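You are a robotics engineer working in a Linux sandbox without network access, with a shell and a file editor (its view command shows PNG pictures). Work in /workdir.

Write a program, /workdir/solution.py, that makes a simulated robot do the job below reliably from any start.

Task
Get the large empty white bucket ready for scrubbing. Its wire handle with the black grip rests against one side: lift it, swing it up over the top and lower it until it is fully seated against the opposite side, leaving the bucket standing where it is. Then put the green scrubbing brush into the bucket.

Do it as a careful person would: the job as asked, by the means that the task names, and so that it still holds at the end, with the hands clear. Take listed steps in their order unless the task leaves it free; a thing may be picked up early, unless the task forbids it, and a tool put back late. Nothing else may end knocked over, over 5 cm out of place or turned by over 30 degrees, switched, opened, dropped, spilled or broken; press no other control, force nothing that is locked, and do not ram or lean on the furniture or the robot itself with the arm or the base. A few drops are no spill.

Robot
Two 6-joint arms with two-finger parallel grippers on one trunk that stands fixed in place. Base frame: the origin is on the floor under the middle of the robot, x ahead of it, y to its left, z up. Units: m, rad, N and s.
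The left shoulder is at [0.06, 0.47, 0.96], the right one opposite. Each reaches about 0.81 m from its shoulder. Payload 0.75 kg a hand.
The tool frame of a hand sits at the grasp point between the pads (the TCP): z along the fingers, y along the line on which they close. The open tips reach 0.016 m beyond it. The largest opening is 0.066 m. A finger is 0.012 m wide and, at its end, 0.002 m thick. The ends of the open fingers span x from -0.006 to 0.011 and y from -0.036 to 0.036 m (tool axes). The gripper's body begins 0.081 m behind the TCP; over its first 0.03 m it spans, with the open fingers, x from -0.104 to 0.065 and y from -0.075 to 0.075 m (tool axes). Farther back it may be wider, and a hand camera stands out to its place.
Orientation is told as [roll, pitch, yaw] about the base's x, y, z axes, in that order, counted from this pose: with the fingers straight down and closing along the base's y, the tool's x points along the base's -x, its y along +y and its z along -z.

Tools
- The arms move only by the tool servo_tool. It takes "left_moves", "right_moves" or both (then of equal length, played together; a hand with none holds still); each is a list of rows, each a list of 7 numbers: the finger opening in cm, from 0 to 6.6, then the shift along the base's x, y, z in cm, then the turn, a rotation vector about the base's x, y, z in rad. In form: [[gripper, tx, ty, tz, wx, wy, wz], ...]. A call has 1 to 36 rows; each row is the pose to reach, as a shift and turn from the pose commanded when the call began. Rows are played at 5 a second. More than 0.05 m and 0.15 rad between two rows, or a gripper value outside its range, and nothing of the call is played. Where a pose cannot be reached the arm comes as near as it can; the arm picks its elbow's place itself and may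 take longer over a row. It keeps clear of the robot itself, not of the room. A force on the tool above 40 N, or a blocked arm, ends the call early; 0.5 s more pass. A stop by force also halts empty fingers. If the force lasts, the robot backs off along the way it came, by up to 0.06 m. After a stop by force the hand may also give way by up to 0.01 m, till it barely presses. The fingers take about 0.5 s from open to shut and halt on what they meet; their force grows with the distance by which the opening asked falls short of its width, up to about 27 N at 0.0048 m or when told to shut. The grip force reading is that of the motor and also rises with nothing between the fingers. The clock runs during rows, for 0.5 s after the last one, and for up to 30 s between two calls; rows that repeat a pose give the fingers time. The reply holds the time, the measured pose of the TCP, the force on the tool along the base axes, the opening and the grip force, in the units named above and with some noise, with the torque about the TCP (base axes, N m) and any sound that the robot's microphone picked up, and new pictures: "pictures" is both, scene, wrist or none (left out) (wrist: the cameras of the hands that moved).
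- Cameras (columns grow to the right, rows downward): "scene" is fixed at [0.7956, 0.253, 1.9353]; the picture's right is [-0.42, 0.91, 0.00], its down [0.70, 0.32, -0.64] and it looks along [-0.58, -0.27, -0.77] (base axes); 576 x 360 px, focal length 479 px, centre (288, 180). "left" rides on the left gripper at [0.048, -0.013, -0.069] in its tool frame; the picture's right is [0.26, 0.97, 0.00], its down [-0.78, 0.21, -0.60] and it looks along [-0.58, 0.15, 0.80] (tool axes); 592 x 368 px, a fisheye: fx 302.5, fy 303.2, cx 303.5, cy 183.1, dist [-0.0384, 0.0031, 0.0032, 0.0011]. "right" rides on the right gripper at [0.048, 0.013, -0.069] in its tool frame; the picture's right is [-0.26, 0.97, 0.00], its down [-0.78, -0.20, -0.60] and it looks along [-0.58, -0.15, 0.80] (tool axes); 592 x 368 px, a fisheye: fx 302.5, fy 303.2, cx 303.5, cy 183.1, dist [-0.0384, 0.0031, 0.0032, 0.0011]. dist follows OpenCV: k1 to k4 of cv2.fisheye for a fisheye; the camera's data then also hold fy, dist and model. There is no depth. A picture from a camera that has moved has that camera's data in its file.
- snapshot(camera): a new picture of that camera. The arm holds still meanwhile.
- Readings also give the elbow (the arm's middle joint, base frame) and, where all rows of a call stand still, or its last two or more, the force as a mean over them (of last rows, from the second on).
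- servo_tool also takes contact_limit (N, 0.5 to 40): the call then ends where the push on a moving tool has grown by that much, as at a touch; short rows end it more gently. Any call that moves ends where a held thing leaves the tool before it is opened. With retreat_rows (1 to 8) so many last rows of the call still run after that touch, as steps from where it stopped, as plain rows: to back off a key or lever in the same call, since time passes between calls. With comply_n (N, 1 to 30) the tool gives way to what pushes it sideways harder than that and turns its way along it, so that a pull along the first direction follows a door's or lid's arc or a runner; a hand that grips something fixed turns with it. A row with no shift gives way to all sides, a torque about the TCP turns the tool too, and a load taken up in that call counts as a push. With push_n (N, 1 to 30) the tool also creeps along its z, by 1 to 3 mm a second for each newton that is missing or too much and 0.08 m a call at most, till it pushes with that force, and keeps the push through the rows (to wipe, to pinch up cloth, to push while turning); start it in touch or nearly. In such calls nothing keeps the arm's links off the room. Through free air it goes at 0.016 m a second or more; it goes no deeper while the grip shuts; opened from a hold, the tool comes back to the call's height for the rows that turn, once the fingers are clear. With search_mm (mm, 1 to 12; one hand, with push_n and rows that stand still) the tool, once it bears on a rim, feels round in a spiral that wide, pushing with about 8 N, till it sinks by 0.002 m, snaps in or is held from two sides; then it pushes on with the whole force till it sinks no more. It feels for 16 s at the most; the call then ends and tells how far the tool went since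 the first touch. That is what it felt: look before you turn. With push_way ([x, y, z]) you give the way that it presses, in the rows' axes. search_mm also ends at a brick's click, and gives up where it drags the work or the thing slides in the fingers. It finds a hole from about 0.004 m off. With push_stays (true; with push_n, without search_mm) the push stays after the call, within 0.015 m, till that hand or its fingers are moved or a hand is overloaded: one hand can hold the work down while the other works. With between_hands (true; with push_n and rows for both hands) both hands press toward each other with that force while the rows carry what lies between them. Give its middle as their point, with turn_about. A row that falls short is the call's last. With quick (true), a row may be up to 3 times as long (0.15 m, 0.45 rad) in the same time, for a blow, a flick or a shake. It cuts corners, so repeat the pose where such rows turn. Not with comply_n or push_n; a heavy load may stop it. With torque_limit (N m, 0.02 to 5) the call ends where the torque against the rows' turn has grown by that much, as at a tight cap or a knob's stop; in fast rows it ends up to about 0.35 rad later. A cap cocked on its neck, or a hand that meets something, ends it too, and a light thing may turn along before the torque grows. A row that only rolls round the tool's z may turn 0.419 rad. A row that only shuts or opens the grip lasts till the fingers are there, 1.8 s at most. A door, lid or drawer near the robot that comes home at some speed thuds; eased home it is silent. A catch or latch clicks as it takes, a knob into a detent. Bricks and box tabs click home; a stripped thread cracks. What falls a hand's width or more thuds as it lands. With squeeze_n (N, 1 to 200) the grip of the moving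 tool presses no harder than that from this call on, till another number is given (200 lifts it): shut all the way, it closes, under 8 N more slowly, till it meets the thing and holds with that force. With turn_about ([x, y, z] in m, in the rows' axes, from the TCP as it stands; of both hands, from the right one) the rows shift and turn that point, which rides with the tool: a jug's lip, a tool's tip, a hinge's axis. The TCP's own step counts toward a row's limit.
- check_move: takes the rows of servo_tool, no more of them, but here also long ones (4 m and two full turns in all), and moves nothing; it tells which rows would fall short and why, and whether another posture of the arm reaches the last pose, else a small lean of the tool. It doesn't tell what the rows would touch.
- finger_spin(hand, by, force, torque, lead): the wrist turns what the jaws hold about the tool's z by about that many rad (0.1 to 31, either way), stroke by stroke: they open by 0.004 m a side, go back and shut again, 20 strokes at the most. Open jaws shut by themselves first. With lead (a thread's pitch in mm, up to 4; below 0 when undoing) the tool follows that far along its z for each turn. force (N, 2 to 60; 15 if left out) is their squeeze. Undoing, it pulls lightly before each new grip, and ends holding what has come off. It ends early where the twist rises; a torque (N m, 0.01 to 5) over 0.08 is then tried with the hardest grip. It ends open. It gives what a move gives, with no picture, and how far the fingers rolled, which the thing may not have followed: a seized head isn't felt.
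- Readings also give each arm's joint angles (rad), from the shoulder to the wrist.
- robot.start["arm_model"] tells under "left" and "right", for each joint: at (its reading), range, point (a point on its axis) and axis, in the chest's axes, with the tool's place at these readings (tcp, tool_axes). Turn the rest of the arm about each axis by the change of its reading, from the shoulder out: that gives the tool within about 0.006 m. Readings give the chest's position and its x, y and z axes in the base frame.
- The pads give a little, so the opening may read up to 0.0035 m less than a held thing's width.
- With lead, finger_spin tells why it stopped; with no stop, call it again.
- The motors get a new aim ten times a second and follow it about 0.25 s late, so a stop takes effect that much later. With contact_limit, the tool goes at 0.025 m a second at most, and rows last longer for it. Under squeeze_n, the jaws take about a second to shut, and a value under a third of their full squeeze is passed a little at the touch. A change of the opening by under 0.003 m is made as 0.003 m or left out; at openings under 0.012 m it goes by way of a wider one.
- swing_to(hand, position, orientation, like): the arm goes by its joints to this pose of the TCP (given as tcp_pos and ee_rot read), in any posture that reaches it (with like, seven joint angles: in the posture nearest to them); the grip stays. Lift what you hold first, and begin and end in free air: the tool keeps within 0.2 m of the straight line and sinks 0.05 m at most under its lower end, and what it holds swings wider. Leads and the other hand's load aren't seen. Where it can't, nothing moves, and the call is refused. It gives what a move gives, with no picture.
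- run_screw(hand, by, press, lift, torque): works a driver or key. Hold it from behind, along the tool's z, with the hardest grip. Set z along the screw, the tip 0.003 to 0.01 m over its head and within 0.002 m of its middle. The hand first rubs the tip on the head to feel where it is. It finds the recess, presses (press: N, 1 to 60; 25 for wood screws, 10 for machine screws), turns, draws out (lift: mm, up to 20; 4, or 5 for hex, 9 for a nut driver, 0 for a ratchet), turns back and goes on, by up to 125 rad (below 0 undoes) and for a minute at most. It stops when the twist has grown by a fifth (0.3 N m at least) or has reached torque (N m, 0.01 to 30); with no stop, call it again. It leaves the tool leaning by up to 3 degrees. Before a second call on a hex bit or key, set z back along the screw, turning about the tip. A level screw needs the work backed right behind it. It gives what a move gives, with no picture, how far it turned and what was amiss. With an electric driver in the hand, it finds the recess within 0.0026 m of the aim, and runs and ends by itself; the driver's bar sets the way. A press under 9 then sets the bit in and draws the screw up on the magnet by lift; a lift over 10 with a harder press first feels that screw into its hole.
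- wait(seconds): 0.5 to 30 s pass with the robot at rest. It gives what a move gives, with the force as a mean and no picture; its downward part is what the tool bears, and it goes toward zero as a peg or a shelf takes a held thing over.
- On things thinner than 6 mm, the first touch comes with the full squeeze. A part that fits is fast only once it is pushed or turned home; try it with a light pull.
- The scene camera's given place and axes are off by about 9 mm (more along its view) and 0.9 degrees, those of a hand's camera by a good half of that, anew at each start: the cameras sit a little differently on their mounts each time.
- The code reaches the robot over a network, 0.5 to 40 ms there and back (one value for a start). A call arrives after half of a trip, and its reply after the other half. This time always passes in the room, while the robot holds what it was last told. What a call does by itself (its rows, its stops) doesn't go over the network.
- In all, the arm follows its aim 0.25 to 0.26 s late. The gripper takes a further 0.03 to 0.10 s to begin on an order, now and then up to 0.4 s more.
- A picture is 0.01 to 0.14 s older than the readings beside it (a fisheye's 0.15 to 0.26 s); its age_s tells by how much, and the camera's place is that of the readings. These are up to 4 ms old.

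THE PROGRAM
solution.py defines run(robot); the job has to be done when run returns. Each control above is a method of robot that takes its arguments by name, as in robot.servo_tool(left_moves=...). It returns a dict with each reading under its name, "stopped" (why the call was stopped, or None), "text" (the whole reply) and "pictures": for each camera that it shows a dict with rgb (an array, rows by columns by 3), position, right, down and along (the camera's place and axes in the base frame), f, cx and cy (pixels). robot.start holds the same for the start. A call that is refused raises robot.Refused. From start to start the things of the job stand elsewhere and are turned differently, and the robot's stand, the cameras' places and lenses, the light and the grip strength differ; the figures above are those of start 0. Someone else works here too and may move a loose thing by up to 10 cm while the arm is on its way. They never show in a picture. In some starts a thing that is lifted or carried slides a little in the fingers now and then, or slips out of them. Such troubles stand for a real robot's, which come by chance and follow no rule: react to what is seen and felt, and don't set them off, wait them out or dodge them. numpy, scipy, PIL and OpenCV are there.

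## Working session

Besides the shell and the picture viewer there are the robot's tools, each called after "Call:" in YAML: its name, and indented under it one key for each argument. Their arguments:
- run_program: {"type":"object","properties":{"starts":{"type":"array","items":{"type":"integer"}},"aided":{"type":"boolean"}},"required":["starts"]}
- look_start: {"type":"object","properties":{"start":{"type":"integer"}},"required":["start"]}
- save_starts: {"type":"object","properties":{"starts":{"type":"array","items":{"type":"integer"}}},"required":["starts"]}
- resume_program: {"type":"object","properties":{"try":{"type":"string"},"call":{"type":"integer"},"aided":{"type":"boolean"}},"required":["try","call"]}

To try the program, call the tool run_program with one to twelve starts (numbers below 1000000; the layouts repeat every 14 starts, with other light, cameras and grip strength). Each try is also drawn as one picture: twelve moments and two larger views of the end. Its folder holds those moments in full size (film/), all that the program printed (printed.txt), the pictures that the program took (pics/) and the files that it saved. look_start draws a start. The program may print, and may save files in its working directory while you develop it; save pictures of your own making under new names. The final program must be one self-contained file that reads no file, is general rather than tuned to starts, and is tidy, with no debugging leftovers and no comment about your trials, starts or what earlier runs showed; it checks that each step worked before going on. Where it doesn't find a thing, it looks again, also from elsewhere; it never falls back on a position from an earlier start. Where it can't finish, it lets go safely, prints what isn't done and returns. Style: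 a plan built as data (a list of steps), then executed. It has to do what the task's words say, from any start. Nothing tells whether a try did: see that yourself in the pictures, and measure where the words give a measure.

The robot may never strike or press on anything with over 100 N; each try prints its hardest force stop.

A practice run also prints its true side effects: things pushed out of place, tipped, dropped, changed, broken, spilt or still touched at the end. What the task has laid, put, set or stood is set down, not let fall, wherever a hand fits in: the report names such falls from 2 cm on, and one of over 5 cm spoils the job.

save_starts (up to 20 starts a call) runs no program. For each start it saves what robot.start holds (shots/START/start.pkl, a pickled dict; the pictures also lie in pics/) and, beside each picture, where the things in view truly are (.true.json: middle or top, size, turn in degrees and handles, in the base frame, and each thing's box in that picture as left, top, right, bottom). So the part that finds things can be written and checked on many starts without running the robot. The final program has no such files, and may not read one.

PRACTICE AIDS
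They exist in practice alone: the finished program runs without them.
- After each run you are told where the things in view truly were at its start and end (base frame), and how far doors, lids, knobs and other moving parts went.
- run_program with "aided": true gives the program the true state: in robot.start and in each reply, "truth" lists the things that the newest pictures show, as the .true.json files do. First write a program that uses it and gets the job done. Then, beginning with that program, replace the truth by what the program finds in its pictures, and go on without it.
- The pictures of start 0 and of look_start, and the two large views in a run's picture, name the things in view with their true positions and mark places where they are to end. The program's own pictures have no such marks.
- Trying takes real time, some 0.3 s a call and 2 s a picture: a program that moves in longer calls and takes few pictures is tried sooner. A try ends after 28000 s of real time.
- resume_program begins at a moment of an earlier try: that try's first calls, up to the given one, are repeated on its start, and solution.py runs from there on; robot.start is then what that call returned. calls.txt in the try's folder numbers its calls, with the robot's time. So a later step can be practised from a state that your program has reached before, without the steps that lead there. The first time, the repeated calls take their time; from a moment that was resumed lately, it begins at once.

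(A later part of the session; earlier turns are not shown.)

View /workdir/dev/c.png

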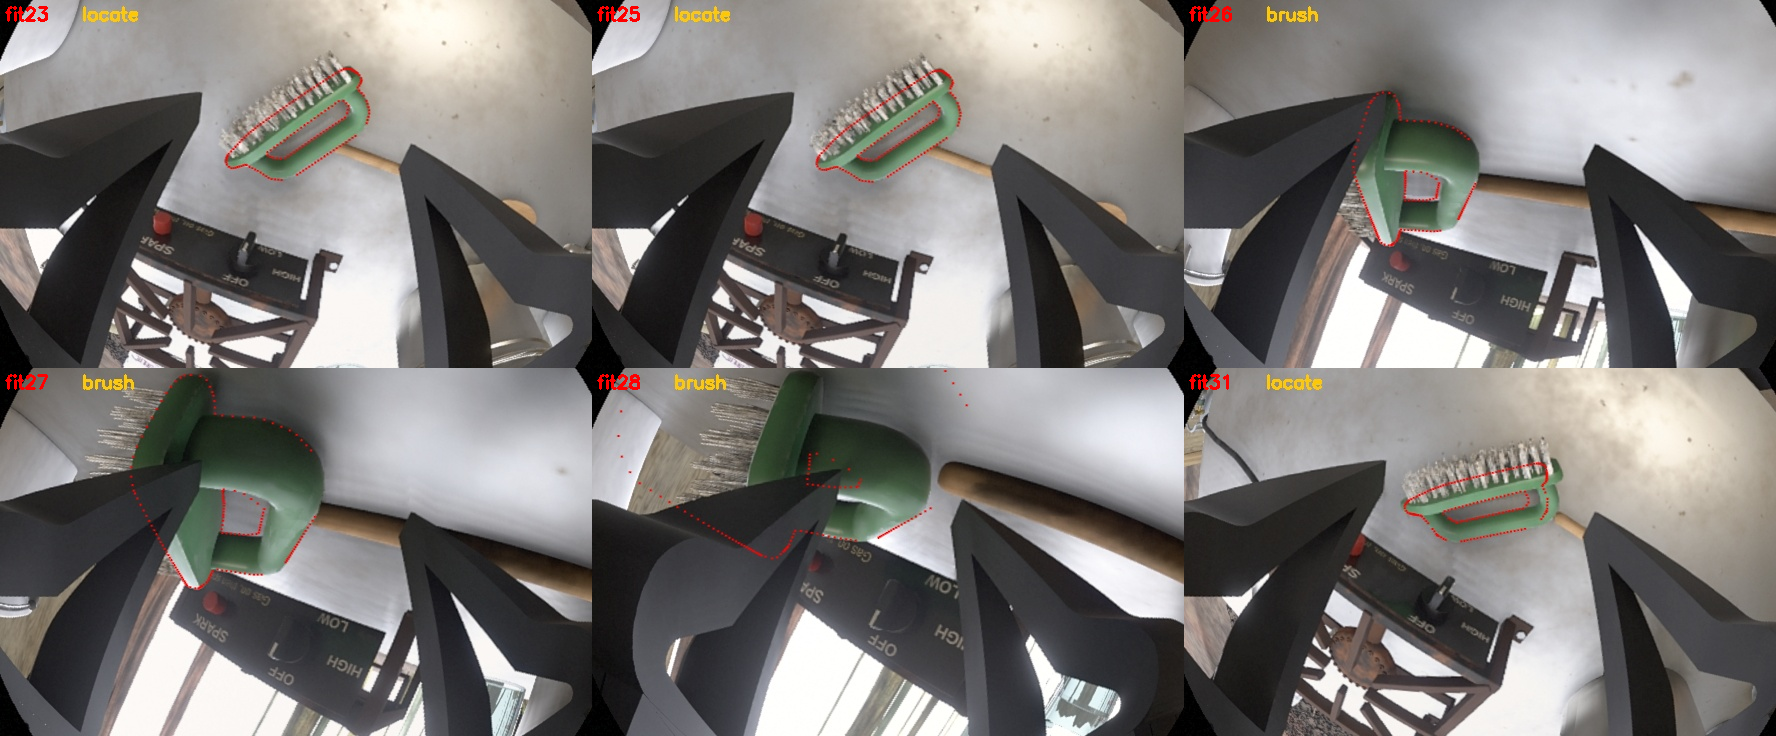

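```bash
cd /workdir; wc -l src/*.py; cat src/f_brush.py
```

```text
  133 src/a_kin.py
  261 src/b_motion.py
  186 src/c_vision.py
  259 src/d_bucket.py
   76 src/e_swing.py
  134 src/f_brush.py
  177 src/g_carry.py
  433 src/j_job.py
   61 src/z_run.py
 1720 total


# ----------------------------------------------------------------------------
# The brush, in its own frame: origin in the middle of its bar, x toward its
# nose, z away from its bristles. A pose is a pair of a position and axes.
# ----------------------------------------------------------------------------
BAR_HEIGHT, BAR_WIDTH, BAR_THICKNESS = 0.0745, 0.027, 0.0194
BRUSH_MIDDLE = np.array([0.0086, 0.0, -0.033])
BRUSH_PLAN = np.array([(x, side * half_width, 0) for side in (-1, 1) for x, half_width in (
    (-0.0819, 0.0151), (-0.0786, 0.0211), (-0.0721, 0.0239), (0.0405, 0.0315), (0.0568, 0.0266), (0.0812, 0.0059))])
BRUSH_BACK = np.vstack([BRUSH_PLAN * scale + [BRUSH_MIDDLE[0], 0, z] for scale, z in (
    ((0.954, 0.873, 0), -0.0523), (1, -0.049), (1, -0.0419), ((0.954, 0.873, 0), -0.0386))])
BRISTLES = BRUSH_PLAN * [0.92, 0.85, 0] + [BRUSH_MIDDLE[0], 0, -BAR_HEIGHT]
RESTING_WAYS = ((0.0, BAR_HEIGHT, 0.06), (1.75, 0.02, 0.25), (-1.75, 0.02, 0.25))  # roll, bar's height, roll's spread


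def arch_pieces():
    """The arched handle as convex sets of points: for each end a post and a bend, and the bar between them."""
    around = np.linspace(0, 2 * np.pi, 12, endpoint=False)[:, None]
    section = np.sin(around) * Y * BAR_WIDTH / 2 + np.cos(around) * Z * BAR_THICKNESS / 2
    pieces, bar = [], []
    for end, foot in ((-1, -0.0549), (1, 0.068)):
        bend = [(section + 0.0195 * Z) @ turn(1, end * angle).T + [end * 0.0395, 0, -0.0195]
                for angle in np.radians([0, 30, 60, 90])]
        pieces += [np.vstack(bend), np.vstack([bend[-1], section @ turn(1, np.pi / 2).T + [foot, 0, -0.0419]])]
        bar += bend[:2]
    return pieces + [np.vstack(bar)]


GREEN_PIECES = [BRUSH_BACK] + arch_pieces()
BRUSH_CORNERS = np.vstack([BRISTLES, BRUSH_BACK[24:36],
                           list(itertools.product((-0.06, 0.06), (-0.012, 0.012), [0.004]))])
BRUSH_SPHERES = np.array([[x, 0, -0.05, 0.034] for x in (-0.047, -0.012, 0.023, 0.058)]
                         + [[x, 0, -0.006, 0.018] for x in (-0.05, -0.017, 0.017, 0.05)])


def chained(outer, inner):
    return outer[0] + apply(outer[1], inner[0]), outer[1] @ inner[1]


def inverted(pose):
    back = np.swapaxes(pose[1], -1, -2)
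    return -apply(back, pose[0]), back


def brush_spheres(pose):
    return np.c_[pose[0] + BRUSH_SPHERES[:, :3] @ pose[1].T, BRUSH_SPHERES[:, 3]]


def greenness(rgb):
    """How much green stands out, raised where a green thing lies in the shade; and where a thing is plainly green."""
    red, green, blue = np.moveaxis(cv2.GaussianBlur(rgb.astype(np.float32), (0, 0), 0.7), -1, 0)
    excess, is_green = (green - (red + blue) / 2) / 70, green - np.maximum(red, blue) > 0.08 * (green + 15)
    share, total = (cv2.GaussianBlur(np.float32(part * is_green), (0, 0), 8) for part in (1, excess / 0.45))
    return (excess * np.clip((share + 0.05) / (total + 0.05), 1, 4))[..., None], is_green


def brush_outline(eye):
    """Outline of the green parts for align: each piece's silhouette, less what lies within another's."""
    facing = frame(BRUSH_MIDDLE - eye, np.array([0.3, 0.9, 0.1]))

    def flat(p):
        p = (p - eye) @ facing
        return p[:, :2] / np.maximum(p[:, 2:], 1e-3)

    hulls = [p[cv2.convexHull(flat(p).astype(np.float32), returnPoints=False)[:, 0]] for p in GREEN_PIECES]
    points, steps = [], []
    for hull in hulls:
        sides = np.roll(hull, -1, 0) - hull
        count = (norm(sides) / 0.004).astype(int) + 1
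        steps.append(np.repeat(sides / count[:, None], count, 0))
        points.append(hull[0] + np.cumsum(steps[-1], 0) - steps[-1] / 2)
    owner = np.repeat(np.arange(len(hulls)), [len(p) for p in points])
    points, free = np.vstack(points), np.ones(len(owner), bool)
    for index, corners in enumerate(map(flat, hulls)):
        side, to = unit(np.roll(corners, -1, 0) - corners), flat(points)[:, None] - corners
        free &= (side[:, 0] * to[..., 1] - side[:, 1] * to[..., 0] < -0.001).any(1) | (owner == index)
    return points, np.vstack(steps), -np.ones(len(points)), 1.0 * free


@dataclass
class Sighting:
    pose: tuple
    quality: float
    support: float


def fit_brush(view, camera, pose, spread, reaches):
    """Lays the brush on a picture's green, from a pose that is known to a spread (6: shifts, turns in its own axes)."""
    def outline(x):
        position, axes = chained(pose, (x[:3], from_rotvec(x[3:])))
        return brush_outline((camera[0] - position) @ axes)

    def project(x, points):
        position, axes = chained(pose, (x[:3], from_rotvec(x[3:])))
        return view.lens.pixels((points @ axes.T + position - camera[0]) @ camera[1])

    fit = align(view.green, view.blind, outline, project, np.zeros(6),
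                np.diag(np.array(spread, float) ** -2), reaches)
    return Sighting(chained(pose, (fit.x[:3], from_rotvec(fit.x[3:]))), fit.quality, fit.support)


def green_places(view, camera):
    """Places on the bench, likeliest first, at which a picture shows a green patch of about the brush's size."""
    _, _, boxes, middles = cv2.connectedComponentsWithStats((view.is_green & (view.blind < 0.5)).astype(np.uint8))
    rays = view.lens.rays(middles[1:]) @ camera[1].T
    distances = (TABLE + 0.04 - camera[0][2]) / np.minimum(rays[:, 2], -0.05)
    places, areas = camera[0] + distances[:, None] * rays, boxes[1:, 4] * (distances / view.lens.focal[0]) ** 2
    likely = (areas > 0.001) & (areas < 0.025) & (abs(places[:, :2] - [0.4, 0]) < [0.4, 0.8]).all(1)
    return list(places[likely][np.argsort(abs(areas[likely] - 0.009))][:3])


def locate_brush(view, camera):
    """Searches a picture for the brush on the bench, standing or on its side; None if it isn't there."""
    found = []
    for place, (roll, height, loose), yaw in itertools.product(
            green_places(view, camera), RESTING_WAYS, np.arange(12) * np.pi / 6):
        axes = turn(2, yaw) @ turn(0, roll)
        position = np.r_[(place - axes @ BRUSH_MIDDLE)[:2], TABLE + height]
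        reach = int(0.025 * view.lens.focal[0] / norm(place - camera[0])) + 2
        spread = np.r_[[0.015] * 3, loose, 0.06 + 0.2 * abs(axes[2, 1:])]
        found.append(fit_brush(view, camera, (position, axes), spread, (reach, 10, 5, 3)))
    found = [sighting for sighting in found if sighting.quality > 0.45]
    return best(found) if found else None


def locate_held_brush(view, held):
    """The brush's pose in the hand whose picture this is; it may have slid or swung round between the pads."""
    found = []
    for swung in (0, -0.3, 0.3, -0.6, 0.6, -0.9, 0.9):
        pose = chained((0 * X, turn(1, swung)), held)
        found.append(fit_brush(view, view.mount, pose, [0.005] * 3 + [0.12] * 3, (50, 25, 12, 6, 3)))
        found[-1].support -= 10 * abs(swung)
    return best(found)
```

```bash
cd /workdir; cat src/g_carry.py
```

```text
# ----------------------------------------------------------------------------
# Getting the brush to the bucket's floor. A grasp is the tool's pose in the
# brush's frame; the hand that picks it up may have to pass it to the other.
# ----------------------------------------------------------------------------
BUCKET_FLOOR = TABLE - 0.002  # a little under the true floor, so that the brush surely bears on it
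AJAR, STAND_OFF = 0.046, 0.10
OFFSETS, TILTS = np.arange(-0.11, 0.081, 0.007), np.arange(-0.3, 1.3, 0.045)


@dataclass
class Grasp:
    hand: str
    pose: tuple
    gap: float
    cost: float = 0.0

    def tool(self, brush, back=0.0):
        """The tool's pose so far back on its way in, on which it nods to keep the brush before its camera."""
        nod, eye = turn(1, 3.2 * np.asarray(back)), nominal_mount(self.hand)[0]
        return chained(chained(brush, self.pose), (eye - nod @ eye - np.multiply.outer(back, Z), nod))

    def spheres(self, back=0.0):
        hand, (tcp, axes) = hand_spheres(self.hand, self.gap), self.tool((np.zeros(3), np.eye(3)), back)
        return hand[:, :3] @ axes.T + tcp, hand[:, 3]


def all_grasps(hand, rolls):
    """Grasps near either end of the bar, from above or from a side, with the fingers leaning toward its middle."""
    for roll, end, tilt, facing in itertools.product(rolls, (-1, 1), np.radians([0, 15, 30, 45, 58]), (-1, 1)):
        axes = turn(0, roll) @ frame([-end * np.sin(tilt), 0, -np.cos(tilt)], facing * Y)
        position = end * 0.028 * X - axes @ [0.003, 0, 0.005 if roll else -0.003]
        yield Grasp(hand, (position, axes), 0.036 if roll else 0.056, 0.3 * tilt)


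def shortfall(value, least, ample):
    """A cost that is 0 from an ample value on, 1 at the least value that will do, and infinite below that."""
    return np.where(value < least, np.inf, (np.maximum(ample - value, 0) / (ample - least)) ** 2)


def reach_cost(grasp, brush, centre, margin):
    """Cost of coming up to the brush (at any number of poses) for this grasp."""
    back = np.array([0, STAND_OFF / 2, STAND_OFF]).reshape((3,) + (1,) * (brush[0].ndim - 1))
    q, room = inverse(grasp.hand, *grasp.tool(brush, back), 1)
    cost = np.array(shortfall(room.min(0), 0.1, 0.45) + shortfall(-abs(np.diff(q, axis=0)).max((0, -1)), -0.8, -0.35))
    usable = np.isfinite(cost)
    centres, radii = arm_spheres(grasp.hand, q[:, usable], hand_spheres(grasp.hand, grasp.gap)[:12])
    clear = (np.minimum(room_distance(centres), bucket_distance(centres, centre)) - radii).min((0, -1))
    cost[usable] += shortfall(clear, margin, margin + 0.04)
    return cost


def poses_in_bucket(hand, held, centre, facing, heights, offsets=OFFSETS[:, None], tilts=TILTS):
    """Tool poses in the plane through shoulder and bucket, with the held brush's lowest point at these heights."""
    away = unit(np.r_[centre - SHOULDER[hand][:2], 0])
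    sideways = facing * np.cross(Z, away)
    axes = frame(np.sin(tilts)[:, None] * away - np.cos(tilts)[:, None] * Z, sideways)
    corners = (held[0] + BRUSH_CORNERS @ held[1].T) @ np.swapaxes(axes, 1, 2)
    tcp = (np.r_[centre, BUCKET_FLOOR] + offsets[..., None] * away - (corners[0] @ sideways).mean() * 0.7 * sideways
           + (heights - corners[..., 2].min(1))[..., None] * Z)
    return tcp, np.broadcast_to(axes, tcp.shape + (3,)), tcp[..., None, :] + corners


def cost_in_bucket(hand, centre, tcp, axes, corners):
    q, room = inverse(hand, tcp, axes, 1)
    cost = shortfall(room, 0.03, 0.2) + shortfall(bucket_distance(corners, centre, hollow=True).min(-1), 0.003, 0.016)
    usable = np.isfinite(cost)
    centres, radii = arm_spheres(hand, q[usable], hand_spheres(hand, AJAR))
    cost[usable] += 1.5 * shortfall((bucket_distance(centres, centre, hollow=True) - radii).min(-1), 0.006, 0.025)
    return cost


def release_costs(hand, held, centre, facing, heights):
    """Cost of letting go at each height, offset and tilt, mostly by how far the brush's middle would sink."""
    tcp, axes, corners = poses_in_bucket(hand, held, centre, facing, heights[:, None, None])
    sinks = (tcp + axes @ (held[0] + held[1] @ BRUSH_MIDDLE))[..., 2] - BUCKET_FLOOR - 0.04
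    cost = cost_in_bucket(hand, centre, tcp, axes, corners)
    return cost + 6 * shortfall(-sinks, -0.045, 0.0) + 50 * heights[:, None, None], cost


def plan_descent(hand, held, centre):
    """Cost and tool poses of the best way from above the rim to where the brush is let go."""
    heights, ways = np.arange(0, BUCKET_HEIGHT + 0.045, 0.008), []
    for facing in (-1, 1):
        if not np.isfinite(release_costs(hand, held, centre, facing, heights[:5])[0]).any():
            continue
        ending, passing = release_costs(hand, held, centre, facing, heights)
        total = 0.1 * passing
        for level in range(len(heights) - 2, -1, -1):
            total[level] += minimum_filter(total[level + 1], 3, mode='nearest')
        cells = [np.unravel_index((total + ending).argmin(), total.shape)]
        cost, grid = (total + ending).min(), np.indices(total.shape[1:])
        for level in range(cells[0][0] + 1, len(heights)):
            apart = abs(grid - np.reshape(cells[-1][1:], (2, 1, 1)))
            choice = np.where(apart.max(0) > 1, np.inf, total[level] + 1e-3 * apart.sum(0))
            cells.append((level, *np.unravel_index(choice.argmin(), choice.shape)))
        level, offset, tilt = np.array(cells[::-1]).T
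        offset, tilt = (np.r_[uniform_filter1d(v, 3)[:-1], v[-1]] for v in (OFFSETS[offset], TILTS[tilt]))
        ways.append((cost, poses_in_bucket(hand, held, centre, facing, heights[level], offset, tilt)[:2]))
    return min(ways, key=lambda way: way[0], default=(np.inf, None))


def hands_apart(giver, taker):
    """Least distance between two hands at the brush, as either comes or goes."""
    pairs = [(giver.spheres(a), taker.spheres(b)) for a, b in ((0, 0), (0.03, 0), (0.07, 0), (0, 0.03), (0, 0.07))]
    return min((sphere_distance(first[0], *second) - first[1]).min() for first, second in pairs)


def plan_meeting(giver, taker, centre):
    """Cost and pose of the brush at which two hands can both hold it, low and above the bench if they can."""
    places = np.array(list(itertools.product(np.arange(0.3, 0.5, 0.045), np.arange(-0.15, 0.3, 0.05),
                                             np.arange(1.0, 1.4, 0.06))))
    places = places[bucket_distance(places, centre) > 0.1]
    yaw, roll, pitch = np.array(list(itertools.product(np.arange(16) * np.pi / 8, np.arange(-4, 5) * 0.4,
                                                       (-0.4, 0, 0.4)))).T
    axes = turn(2, yaw) @ turn(1, pitch) @ turn(0, roll)
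    cost = 6 * fall_risk(places[:, None] + axes @ BRUSH_MIDDLE, centre) + 0.3 * (1 - axes[:, 2, 2])
    for grasp in (giver, taker):
        wrists = places[:, None] + axes @ (grasp.pose[0] - HAND * grasp.pose[1][:, 2])
        cost[norm(wrists - SHOULDER[grasp.hand]) > UPPER_ARM + FOREARM] = np.inf
    for grasp in (giver, taker):
        i, j = np.nonzero(np.isfinite(cost))
        cost[i, j] += reach_cost(grasp, (places[i], axes[j]), centre, 0.025)
    i, j = np.nonzero(np.isfinite(cost))
    postures = {grasp.hand: inverse(grasp.hand, *grasp.tool((places[i], axes[j])), 1)[0] for grasp in (giver, taker)}
    first, second = (arm_spheres(hand, q, np.zeros((0, 4)))[0] for hand, q in postures.items())
    cost[i, j] += shortfall(norm(first[:, None] - second[:, :, None]).min((1, 2)), 0.12, 0.18)
    i, j = np.unravel_index(cost.argmin(), cost.shape)
    return cost[i, j], (places[i], axes[j])


def placing_grasps(centre):
    """Grasps of either hand from which it can set the brush down in the bucket, with what that costs."""
    grasps = [grasp for hand in OTHER for grasp in all_grasps(hand, [0])]
    for grasp in grasps:
        grasp.cost = plan_descent(grasp.hand, inverted(grasp.pose), centre)[0]
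    return [grasp for grasp in grasps if np.isfinite(grasp.cost)]


def plan_passing(givers, takers, centre):
    """The cheapest way from one of some grasps to one of others: cost, both grasps and the pose at which they meet."""
    pairs = [(giver.cost + taker.cost + 0.5 + shortfall(hands_apart(giver, taker), 0.008, 0.02), giver, taker)
             for giver in givers for taker in takers if giver.hand != taker.hand]
    ways = [(np.inf, None, None, None)]
    for cost, giver, taker in sorted(pairs, key=lambda pair: pair[0])[:30]:
        if cost + 1.5 < min(way[0] for way in ways):
            extra, meeting = plan_meeting(giver, taker, centre)
            ways.append((cost + extra, giver, taker, meeting))
    return min(ways, key=lambda way: way[0])


def choose_pick(brush, centre, takers):
    """The grasp with which to take the brush off the bench, judged by the whole way to the bucket's floor."""
    rolls = [0] if brush[1][2, 2] > 0.7 else [-np.sign(brush[1][2, 1]) * np.pi / 2]
    grasps = [grasp for hand in OTHER for grasp in all_grasps(hand, rolls)]
    for grasp in grasps:
        grasp.cost += reach_cost(grasp, brush, centre, 0.008)
    grasps = [grasp for grasp in grasps if np.isfinite(grasp.cost)]
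    ways = [(grasp.cost + plan_descent(grasp.hand, inverted(grasp.pose), centre)[0], grasp) for grasp in grasps]
    cost, grasp = min(ways + [plan_passing(grasps, takers, centre)[:2]], key=lambda way: way[0])
    if not np.isfinite(cost):
        raise Trouble('there is no way to take the brush from where it lies to the floor of the bucket')
    return grasp


def plan_laying_aside(grasp, centre):
    """A pose at which a hand can leave the brush on the free part of the bench."""
    options = [((x, y, TABLE + height), turn(2, yaw) @ turn(0, roll))
               for x in np.arange(0.35, 0.52, 0.04) for y in np.arange(0.05, 0.36, 0.04)
               for yaw in np.arange(16) * np.pi / 8 for roll, height, _ in RESTING_WAYS
               if norm(centre - (x, y)) > 0.22]
    places, axes = map(np.array, zip(*options))
    cost = reach_cost(grasp, (places, axes), centre, 0.008) + 5 * abs(places[:, 0] - 0.42) + (1 - axes[:, 2, 2])
    if not np.isfinite(cost.min()):
        raise Trouble('there is no free place on the bench within reach')
    return places[cost.argmin()], axes[cost.argmin()]
```

```bash
cd /workdir; cat src/j_job.py
```

```text
# ----------------------------------------------------------------------------
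# The job
# ----------------------------------------------------------------------------
class Job:
    def __init__(self, robot):
        self.robot = robot
        self.arms = {hand: Arm(robot, hand) for hand in OTHER}
        self.mounts = {hand: find_mount(hand, robot.start['pictures'][hand], arm.opening)
                       for hand, arm in self.arms.items()}
        self.belief, self.oriented = Belief(), False
        self.swing, self.deeper = None, 0.0
        self.brush, self.in_bucket = None, False
        self.holder, self.held, self.takers = None, None, None
        self.way_in = {}

    # What is so ----------------------------------------------------------------

    def handle_is_down(self):
        return self.belief.mean[HANDLE] > SEATED - 0.08

    def brush_is_in(self):
        return self.in_bucket

    def brush_is_taken(self):
        return self.in_bucket or self.holder is not None

    # Seeing --------------------------------------------------------------------

    def settle(self, seconds=0.5):
        reading = self.robot.wait(seconds=seconds)
        for arm in self.arms.values():
            arm.reading = reading

    def picture(self, name):
        self.settle()
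        picture = self.robot.snapshot(camera=name)['pictures'][name]
        if name == 'scene':
            return View(picture)
        arm = self.arms[name]
        if arm.opening > OPEN - 0.002 and self.mounts[name][1] < 0.9:
            self.mounts[name] = max(self.mounts[name], find_mount(name, picture, arm.opening), key=lambda m: m[1])
        view = View(picture, arm, self.mounts[name][0])
        self.belief.note(view)
        return view

    def camera(self, view):
        return view.pose(self.belief.mean[ERRORS[view.name]])

    def believe(self, belief):
        self.belief = belief
        for hand, arm in self.arms.items():
            arm.error = belief.mean[ERRORS[hand]]

    def look_at_bucket(self, hand, angles=(), reaches=(30, 14, 6, 3), least=0.43):
        """Corrects the belief from a hand's picture, with the handle near one of these angles."""
        view = self.picture(hand)
        view.blind = np.maximum(view.blind, cv2.dilate(view.is_green.astype(np.float32), np.ones((9, 9))))
        self.belief.loosen(np.r_[PLACE, HEADING], [0.001, 0.001, 0.005])
        guesses = [self.belief.supposing(HANDLE, angle, 0.01 if angle in (RESTING, SEATED) else 0.08)
                   for angle in angles] or [copy.deepcopy(self.belief)]
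        fits = [guess.seeing(view, reaches) for guess in guesses]
        for guess in guesses:
            guess.loosen(np.r_[PLACE, HEADING], [0.006, 0.006, 0.04])
            fits.append(guess.seeing(view, (50, 24, 10, 5, 3)))
            fits[-1].support -= 12  # it takes clear evidence to believe that the bucket was shoved
        for fit in fits:
            fit.support += 12 * np.sin(fit.mean[HANDLE])  # a raised wire is close to the lens, and blurred
            fit.support += 40 * wire_evidence(fit, view)
        found = best(fits)
        if found.quality < least:
            raise Trouble('the bucket is not where it was')
        self.believe(found)

    def look_at_wire(self, *angles):
        """The same from the hand at the wire, which sees but a small part of the bucket."""
        self.look_at_bucket(self.swing.hand, angles, least=0.36)

    def look_at_brush(self, hand, shift, turning, least=0.33):
        """Corrects the brush's pose, known to about this shift and turn, from a hand's picture; gives the change."""
        view, reach = self.picture(hand), int(np.clip(3000 * shift, 14, 70))
        camera, (position, axes) = self.camera(view), self.brush
        asides = [0 * X] + ([X, -X, Y, -Y] if shift > 0.01 else [])
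        seen = best(fit_brush(view, camera, (position + shift * camera[1] @ aside, axes), [shift] * 3 + [turning] * 3,
                              (reach, reach // 2, 12, 6, 3)) for aside in asides)
        if seen.quality < least:
            raise Trouble('the brush is not where it was')
        self.brush = seen.pose
        return norm(seen.pose[0] - position)

    def hold(self, hand, held):
        """Notes which hand has the brush, and the brush's pose in it."""
        self.holder, self.held = hand, held
        for arm in self.arms.values():
            arm.load = brush_spheres(held) if arm.hand == hand else np.zeros((0, 4))

    def check_hold(self):
        """Makes sure that the brush is in the hand, and sees how it sits there."""
        view = self.picture(self.holder)
        if not self.arms[self.holder].has_brush:
            raise Trouble('the brush slipped out of the hand')
        seen = locate_held_brush(view, self.held)
        if seen.quality > 0.33:
            self.hold(self.holder, seen.pose)

    # Moving --------------------------------------------------------------------

    def clearance(self, hand):
        """A function that tells how far an arm, at given joint angles, keeps from everything."""
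        others = [np.column_stack(self.arms[OTHER[hand]].spheres())]
        if self.brush and not self.holder:
            others.append(brush_spheres(self.brush))
        if np.sin(self.belief.mean[HANDLE]) > 0.2:
            others.append(np.c_[self.belief.wire(np.linspace(-1.5, 1.5, 21)), np.full(21, 0.012)])
        others = np.vstack(others)

        def distance(q):
            centres, radii = self.arms[hand].spheres(q)
            return (np.minimum.reduce([room_distance(centres), bucket_distance(centres, self.belief.centre),
                                       sphere_distance(centres, others[:, :3], others[:, 3])]) - radii).min(-1)
        return distance

    def carrying_cost(self, path):
        """Least for a joint path that keeps the held brush low and well over the bench, and the wrist bent."""
        position, axes = chained(forward(self.holder, path)[:2], self.held)
        middle = position + axes @ BRUSH_MIDDLE
        risk = fall_risk((middle[..., 1:, :] + middle[..., :-1, :]) / 2, self.belief.centre)
        turning = 0.03 * norm(np.diff(path, axis=-2)) * (1 + 30 * np.maximum(0.4 - abs(path[..., 1:, 4]), 0))
        return ((0.2 + risk) * (norm(np.diff(middle, axis=-2)) + turning)).sum(-1)

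    def go_to(self, hand, q):
        self.arms[hand].travel(q, self.clearance(hand), self.carrying_cost if hand == self.holder else None)

    def travel(self, hand, tcp, axes, flip=1):
        q, room = inverse(hand, tcp, axes, flip)
        if room < 0:
            raise Trouble(f'a pose is beyond the {hand} arm')
        self.go_to(hand, q)

    def park(self, hand):
        if abs(self.arms[hand].q - self.arms[hand].home).max() > 0.2:
            self.go_to(hand, self.arms[hand].home)

    def aim_camera(self, hand, target, azimuth, distance, height):
        """Brings a hand's camera to about this side of a target, and points it there; False if it can't."""
        spread = np.array(list(itertools.product([0, -0.25, 0.25, -0.5, 0.5], [0, -0.06, 0.06, 0.12], [0, -0.06])))
        eyes = (target + turn(2, azimuth + spread[:, 0])[..., 0] * (distance + spread[:, 1:2])
                + (height + spread[:, 2:]) * Z)
        position, axes = self.mounts[hand][0]
        cameras = frame(target - eyes, X + Y)[:, None] @ turn(2, np.arange(0, 2 * np.pi, 0.13)) @ turn(0, -0.15)
        tools = cameras @ axes.T
        q, room = inverse(hand, eyes[:, None] - tools @ position, tools, 1)
        cost = 0.3 * norm(q - self.arms[hand].q) + (abs(spread) @ [1.0, 4, 4])[:, None]
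        usable = (room > 0.15) & (self.clearance(hand)(q) > 0.06)
        if usable.any():
            self.go_to(hand, q[usable][cost[usable].argmin()])
        return usable.any()

    def overlook_bucket(self, hand, azimuth, distance=0.26):
        return self.aim_camera(hand, np.r_[self.belief.centre, TABLE + HINGE_HEIGHT], azimuth, distance, 0.3)

    def wire_pose(self, angle, below=0.0, out=0.0):
        return self.belief.to_world(*self.swing.pose(angle, below, out, self.deeper)[:2])

    def sweep(self, start, end, step=0.007, out=0.0):
        angles = np.linspace(start, end, int(abs(end - start) / 0.03) + 2)[1:]
        self.arms[self.swing.hand].trace(*self.wire_pose(angles, out=out), step, self.swing.pose(angles)[2])

    def take_brush(self, grasp):
        """Comes up to the brush, looking at it on the way, and shuts the fingers on its bar."""
        arm = self.arms[grasp.hand]
        self.travel(grasp.hand, *grasp.tool(self.brush, STAND_OFF))
        if self.look_at_brush(grasp.hand, 0.025, 0.12) > 0.015:
            self.travel(grasp.hand, *grasp.tool(self.brush, STAND_OFF))
            self.look_at_brush(grasp.hand, 0.01, 0.1)
        self.way_in[grasp.hand] = grasp.tool(self.brush, np.linspace(STAND_OFF, 0, 11))
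        arm.move(*grasp.tool(self.brush, 0.05))
        self.look_at_brush(grasp.hand, 0.006, 0.05)
        arm.grip(grasp.gap)
        arm.move(*grasp.tool(self.brush), within=0.002)
        self.look_at_brush(grasp.hand, 0.003, 0.03, least=0.2)
        arm.move(*grasp.tool(self.brush), within=0.002)
        arm.grip(0)
        if not arm.has_brush:
            raise Trouble('the fingers missed the brush')
        del self.way_in[grasp.hand]
        self.hold(grasp.hand, inverted(grasp.pose))

    def let_go(self, grasp):
        """Opens the fingers and draws the hand back the way it would come for this grasp."""
        arm = self.arms[grasp.hand]
        arm.grip(grasp.gap)
        arm.trace(*grasp.tool(chained(arm.pose, inverted(grasp.pose)), np.linspace(0, STAND_OFF, 11)[1:]))
        arm.grip(OPEN)

    def descent(self):
        cost, poses = plan_descent(self.holder, self.held, self.belief.centre)
        if not np.isfinite(cost):
            raise Trouble('as it is held, the brush cannot be set down in the bucket')
        return poses

    def retrace(self, arm):
        """Takes a hand out of a tight place by the way on which it went in."""
        tcp, axes = self.way_in.pop(arm.hand)
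        nearest = norm(tcp - arm.pose[0]).argmin()
        arm.trace(tcp[nearest::-1], axes[nearest::-1])

    def lay_brush_aside(self):
        """Sets the held brush down on a free part of the bench."""
        grasp, arm = Grasp(self.holder, inverted(self.held), AJAR), self.arms[self.holder]
        self.park(OTHER[self.holder])
        position, axes = plan_laying_aside(grasp, self.belief.centre)
        self.travel(grasp.hand, *grasp.tool((position + 0.04 * Z, axes)))
        arm.move(*grasp.tool((position - 0.005 * Z, axes)), step=0.004)
        self.hold(None, None)
        self.brush = position, axes
        self.let_go(grasp)

    def back_off(self):
        """After a trouble: notes whether the brush is still held, and takes the hands out of tight places."""
        self.settle(1.0)
        if self.holder and not self.arms[self.holder].has_brush:
            self.hold(None, None)
            self.brush = None
        for hand, arm in self.arms.items():
            if hand != self.holder and arm.gap < NARROW / 2:
                arm.grip(AJAR)
            if hand in self.way_in:
                self.retrace(arm)
            elif hand != self.holder and self.clearance(hand)(arm.q) < 0.03:
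                tcp, axes = arm.pose
                arm.move(tcp - 0.06 * axes[:, 2], axes)
            if hand != self.holder and arm.gap < OPEN:
                arm.grip(OPEN)

    # Steps with the handle -----------------------------------------------------

    def get_ready(self):
        for arm in self.arms.values():
            arm.anchor()
            if arm.adrift:
                raise Trouble(f'the {arm.hand} arm does not answer')

    def find_bucket(self):
        """Finds the bucket's body in the scene's picture, then its turn and its handle from a hand."""
        known = self.belief if self.oriented else self.belief.supposing(HEADING, np.pi, 0.5)
        seen = locate_bucket(known, self.picture('scene'))
        if seen.quality > 0.45:
            self.believe(seen)
        near = min(OTHER, key=lambda hand: norm(SHOULDER[hand][:2] - self.belief.centre) + (hand == self.holder))
        for hand, swerve in ((near, 0.3), (OTHER[near], 0.5), (near, 1.4), (OTHER[near], 1.4)):
            self.park(OTHER[hand])
            if not self.overlook_bucket(hand, np.pi - swerve * np.sign(SHOULDER[hand][1])):
                continue
            view = self.picture(hand)
            body = locate_bucket(self.belief, view)
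            seen, lead = recover_handle(body, view) if self.oriented else orient_bucket(self.belief, view, body)
            if seen.quality > 0.45:
                self.believe(seen)
                if lead > (7 if self.oriented else 12):
                    self.oriented = True
                    return
        raise Trouble('the bucket and its handle were not found')

    def reach_for_wire(self):
        swing = choose_swing(self.belief, OTHER)
        hand, angle = swing.hand, self.belief.mean[HANDLE]
        self.park(OTHER[hand])
        if self.overlook_bucket(hand, self.belief.mean[HEADING] + swing.side * swing.place):
            self.look_at_bucket(hand, reaches=(40, 20, 8, 3))
        self.swing = choose_swing(self.belief, [hand])
        self.travel(hand, *self.wire_pose(angle, *AFAR), self.swing.flip)
        self.look_at_bucket(hand)

    def lift_handle(self):
        """Goes through the lift just outside the wire, to see how the arm errs there, and then with the wire."""
        arm, start = self.arms[self.swing.hand], self.belief.mean[HANDLE]
        raised, outside_wire = max(start + 0.03, self.swing.angle_at(CLEAR_OF_RIM, far=False)), BESIDE[1]
        arm.move(*self.wire_pose(start, *BESIDE))
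        self.sweep(start, raised, out=outside_wire)
        self.look_at_bucket(arm.hand, least=0.4)
        for self.deeper in (0.0, 0.001, 0.0025):
            arm.move(*self.wire_pose(raised, out=outside_wire))
            self.sweep(raised, start, out=outside_wire)
            arm.move(*self.wire_pose(start, *BESIDE))
            arm.move(*self.wire_pose(start, *UNDER), step=0.004, within=0.001)
            arm.move(*self.wire_pose(start), within=0.001)
            self.sweep(start, raised, step=0.004)
            self.look_at_wire(RESTING, raised)
            if self.belief.mean[HANDLE] > raised / 2:
                return
        raise Trouble('the handle did not come up')

    def swing_over(self):
        start = max(self.belief.mean[HANDLE], self.swing.angle_at(CLEAR_OF_RIM, far=False))
        last = self.swing.angle_at(CLEAR_OF_RIM, far=True)
        stops = [start] + [angle for angle in (1.0, 1.9, 2.35, last) if angle > start]
        for start, end in zip(stops, stops[1:]):
            self.sweep(start, end)
            self.look_at_wire(RESTING, end - 0.2, end, end + 0.2, SEATED)
            if self.belief.mean[HANDLE] < 0.2:
                raise Trouble('the handle slipped back')

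    def lower_handle(self):
        """Lowers the fingertip past the rim, a little farther out each time that it lands on it, and on down."""
        arm = self.arms[self.swing.hand]
        clear, over, past = (self.swing.angle_at(height, far=True) for height in (CLEAR_OF_RIM, OVER_RIM, 0.015))
        self.deeper = 0.001
        self.sweep(clear, over, step=0.004)
        for self.deeper in (-0.0003, -0.002, -0.0035, -0.005):
            self.look_at_wire(over, SEATED)
            arm.move(*self.wire_pose(over), within=0.001)
            self.sweep(over, past, step=0.003)
            self.look_at_wire(past, SEATED)
            if arm.pose[0][2] < self.wire_pose(past)[0][2] + 0.005:
                break
            self.sweep(past, over, step=0.004)
        self.sweep(past, SEATED, step=0.004)
        for place in WAY_OUT:
            arm.move(*self.wire_pose(SEATED, *place))
        self.look_at_wire(SEATED - 0.3, SEATED - 0.05)
        if not self.handle_is_down():
            raise Trouble('the handle is not seated')

    def check_handle(self):
        """Sees from each hand in turn that the handle stays down, which also tells how each arm's readings err."""
        for hand in sorted(OTHER, key=lambda hand: norm(self.arms[hand].pose[0][:2] - self.belief.centre)):
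            toward = SHOULDER[hand][:2] - self.belief.centre
            self.park(OTHER[hand])
            if self.overlook_bucket(hand, np.arctan2(toward[1], toward[0])):
                self.look_at_bucket(hand, (RESTING, SEATED), reaches=(60, 30, 12, 6, 3))
                if not self.handle_is_down():
                    raise Trouble('the handle is not on the far side')

    # Steps with the brush ------------------------------------------------------

    def find_brush(self):
        """Looks from a hand where the scene's picture shows green, then along the bench and in the bucket."""
        self.clear_hands()
        view = self.picture('scene')
        bench = [np.array([0.42, y, TABLE]) for y in (0.25, 0.5, 0.05, -0.3)]
        for place in green_places(view, self.camera(view)) + bench:
            hand = min(OTHER, key=lambda hand: norm(SHOULDER[hand] - place))
            toward = SHOULDER[hand] - place
            self.park(OTHER[hand])
            if self.aim_camera(hand, place, np.arctan2(toward[1], toward[0]), 0.09, 0.28):
                view = self.picture(hand)
                seen = locate_brush(view, self.camera(view))
                if seen and norm(seen.pose[0][:2] - self.belief.centre) > FOOT_RADIUS:
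                    self.brush = seen.pose
                    return
        self.check_brush()

    def pick_up_brush(self):
        self.takers = placing_grasps(self.belief.centre)
        grasp = choose_pick(self.brush, self.belief.centre, self.takers)
        self.park(OTHER[grasp.hand])
        self.take_brush(grasp)
        tcp, axes = self.arms[grasp.hand].pose
        self.arms[grasp.hand].move(tcp + 0.05 * Z, axes)
        self.check_hold()

    def pass_brush(self):
        """Gives the brush to the other hand if that one can set it down better."""
        giver, arm = Grasp(self.holder, inverted(self.held), AJAR), self.arms[self.holder]
        cost, _, taker, meeting = plan_passing([giver], self.takers, self.belief.centre)
        alone = plan_descent(self.holder, self.held, self.belief.centre)[0]
        if not np.isfinite(min(cost, alone)):
            self.lay_brush_aside()
            raise Trouble('the brush has to be taken in another way')
        self.park(OTHER[self.holder])
        if cost < alone:
            self.travel(giver.hand, *giver.tool(meeting))
            self.check_hold()
            giver = Grasp(self.holder, inverted(self.held), AJAR)
            arm.move(*giver.tool(meeting), within=0.004)
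            self.travel(taker.hand, *taker.tool(meeting, STAND_OFF))
            self.brush = chained(arm.pose, self.held)
            self.look_at_brush(taker.hand, 0.025, 0.12)
            tcp, axes = arm.pose
            arm.move(tcp + meeting[0] - self.brush[0], axes)
            self.brush = self.brush[0] + arm.pose[0] - tcp, self.brush[1]
            self.take_brush(taker)
            self.let_go(giver)
            self.park(giver.hand)
            self.check_hold()

    def bring_over_bucket(self):
        tcp, axes = self.descent()
        self.travel(self.holder, tcp[0], axes[0])
        self.check_hold()
        self.look_at_bucket(self.holder, reaches=(50, 24, 12, 6, 3))

    def set_down_brush(self):
        """Lowers the brush till it bears on the bucket's floor, and only then opens the fingers."""
        arm = self.arms[self.holder]
        tcp, axes = self.way_in[arm.hand] = self.descent()
        third = len(tcp) // 3
        arm.move(tcp[0], axes[0])
        arm.trace(tcp[:third], axes[:third])
        self.look_at_bucket(arm.hand)
        self.check_hold()
        tcp, axes = self.way_in[arm.hand] = self.descent()
        arm.move(tcp[third], axes[third])
        arm.trace(tcp[third:], axes[third:], step=0.007)
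        arm.move(tcp[-1], axes[-1], within=0.003)
        self.check_hold()
        position, axes = chained(arm.pose, self.held)
        above = (position + BRUSH_CORNERS @ axes.T)[:, 2].min() - BUCKET_FLOOR
        arm.move(arm.pose[0] - np.clip(above + 0.003, 0.007, 0.016) * Z, arm.pose[1], step=0.004)
        arm.grip(AJAR)
        self.hold(None, None)
        self.brush = None
        self.retrace(arm)
        arm.grip(OPEN)

    def check_brush(self):
        """Looks into the bucket for the brush, with either hand."""
        for hand in sorted(OTHER, key=lambda hand: norm(self.arms[hand].pose[0][:2] - self.belief.centre)):
            toward = SHOULDER[hand][:2] - self.belief.centre
            self.park(OTHER[hand])
            if self.overlook_bucket(hand, np.arctan2(toward[1], toward[0]), 0.08):
                view = self.picture(hand)
                self.in_bucket = any(norm(place[:2] - self.belief.centre) < RIM_RADIUS
                                     for place in green_places(view, self.camera(view)))
                if self.in_bucket:
                    return
        raise Trouble('the brush is not to be seen in the bucket')

    def clear_hands(self):
        for hand in sorted(OTHER, key=lambda hand: self.arms[hand].pose[0][2], reverse=True):
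            self.park(hand)
```

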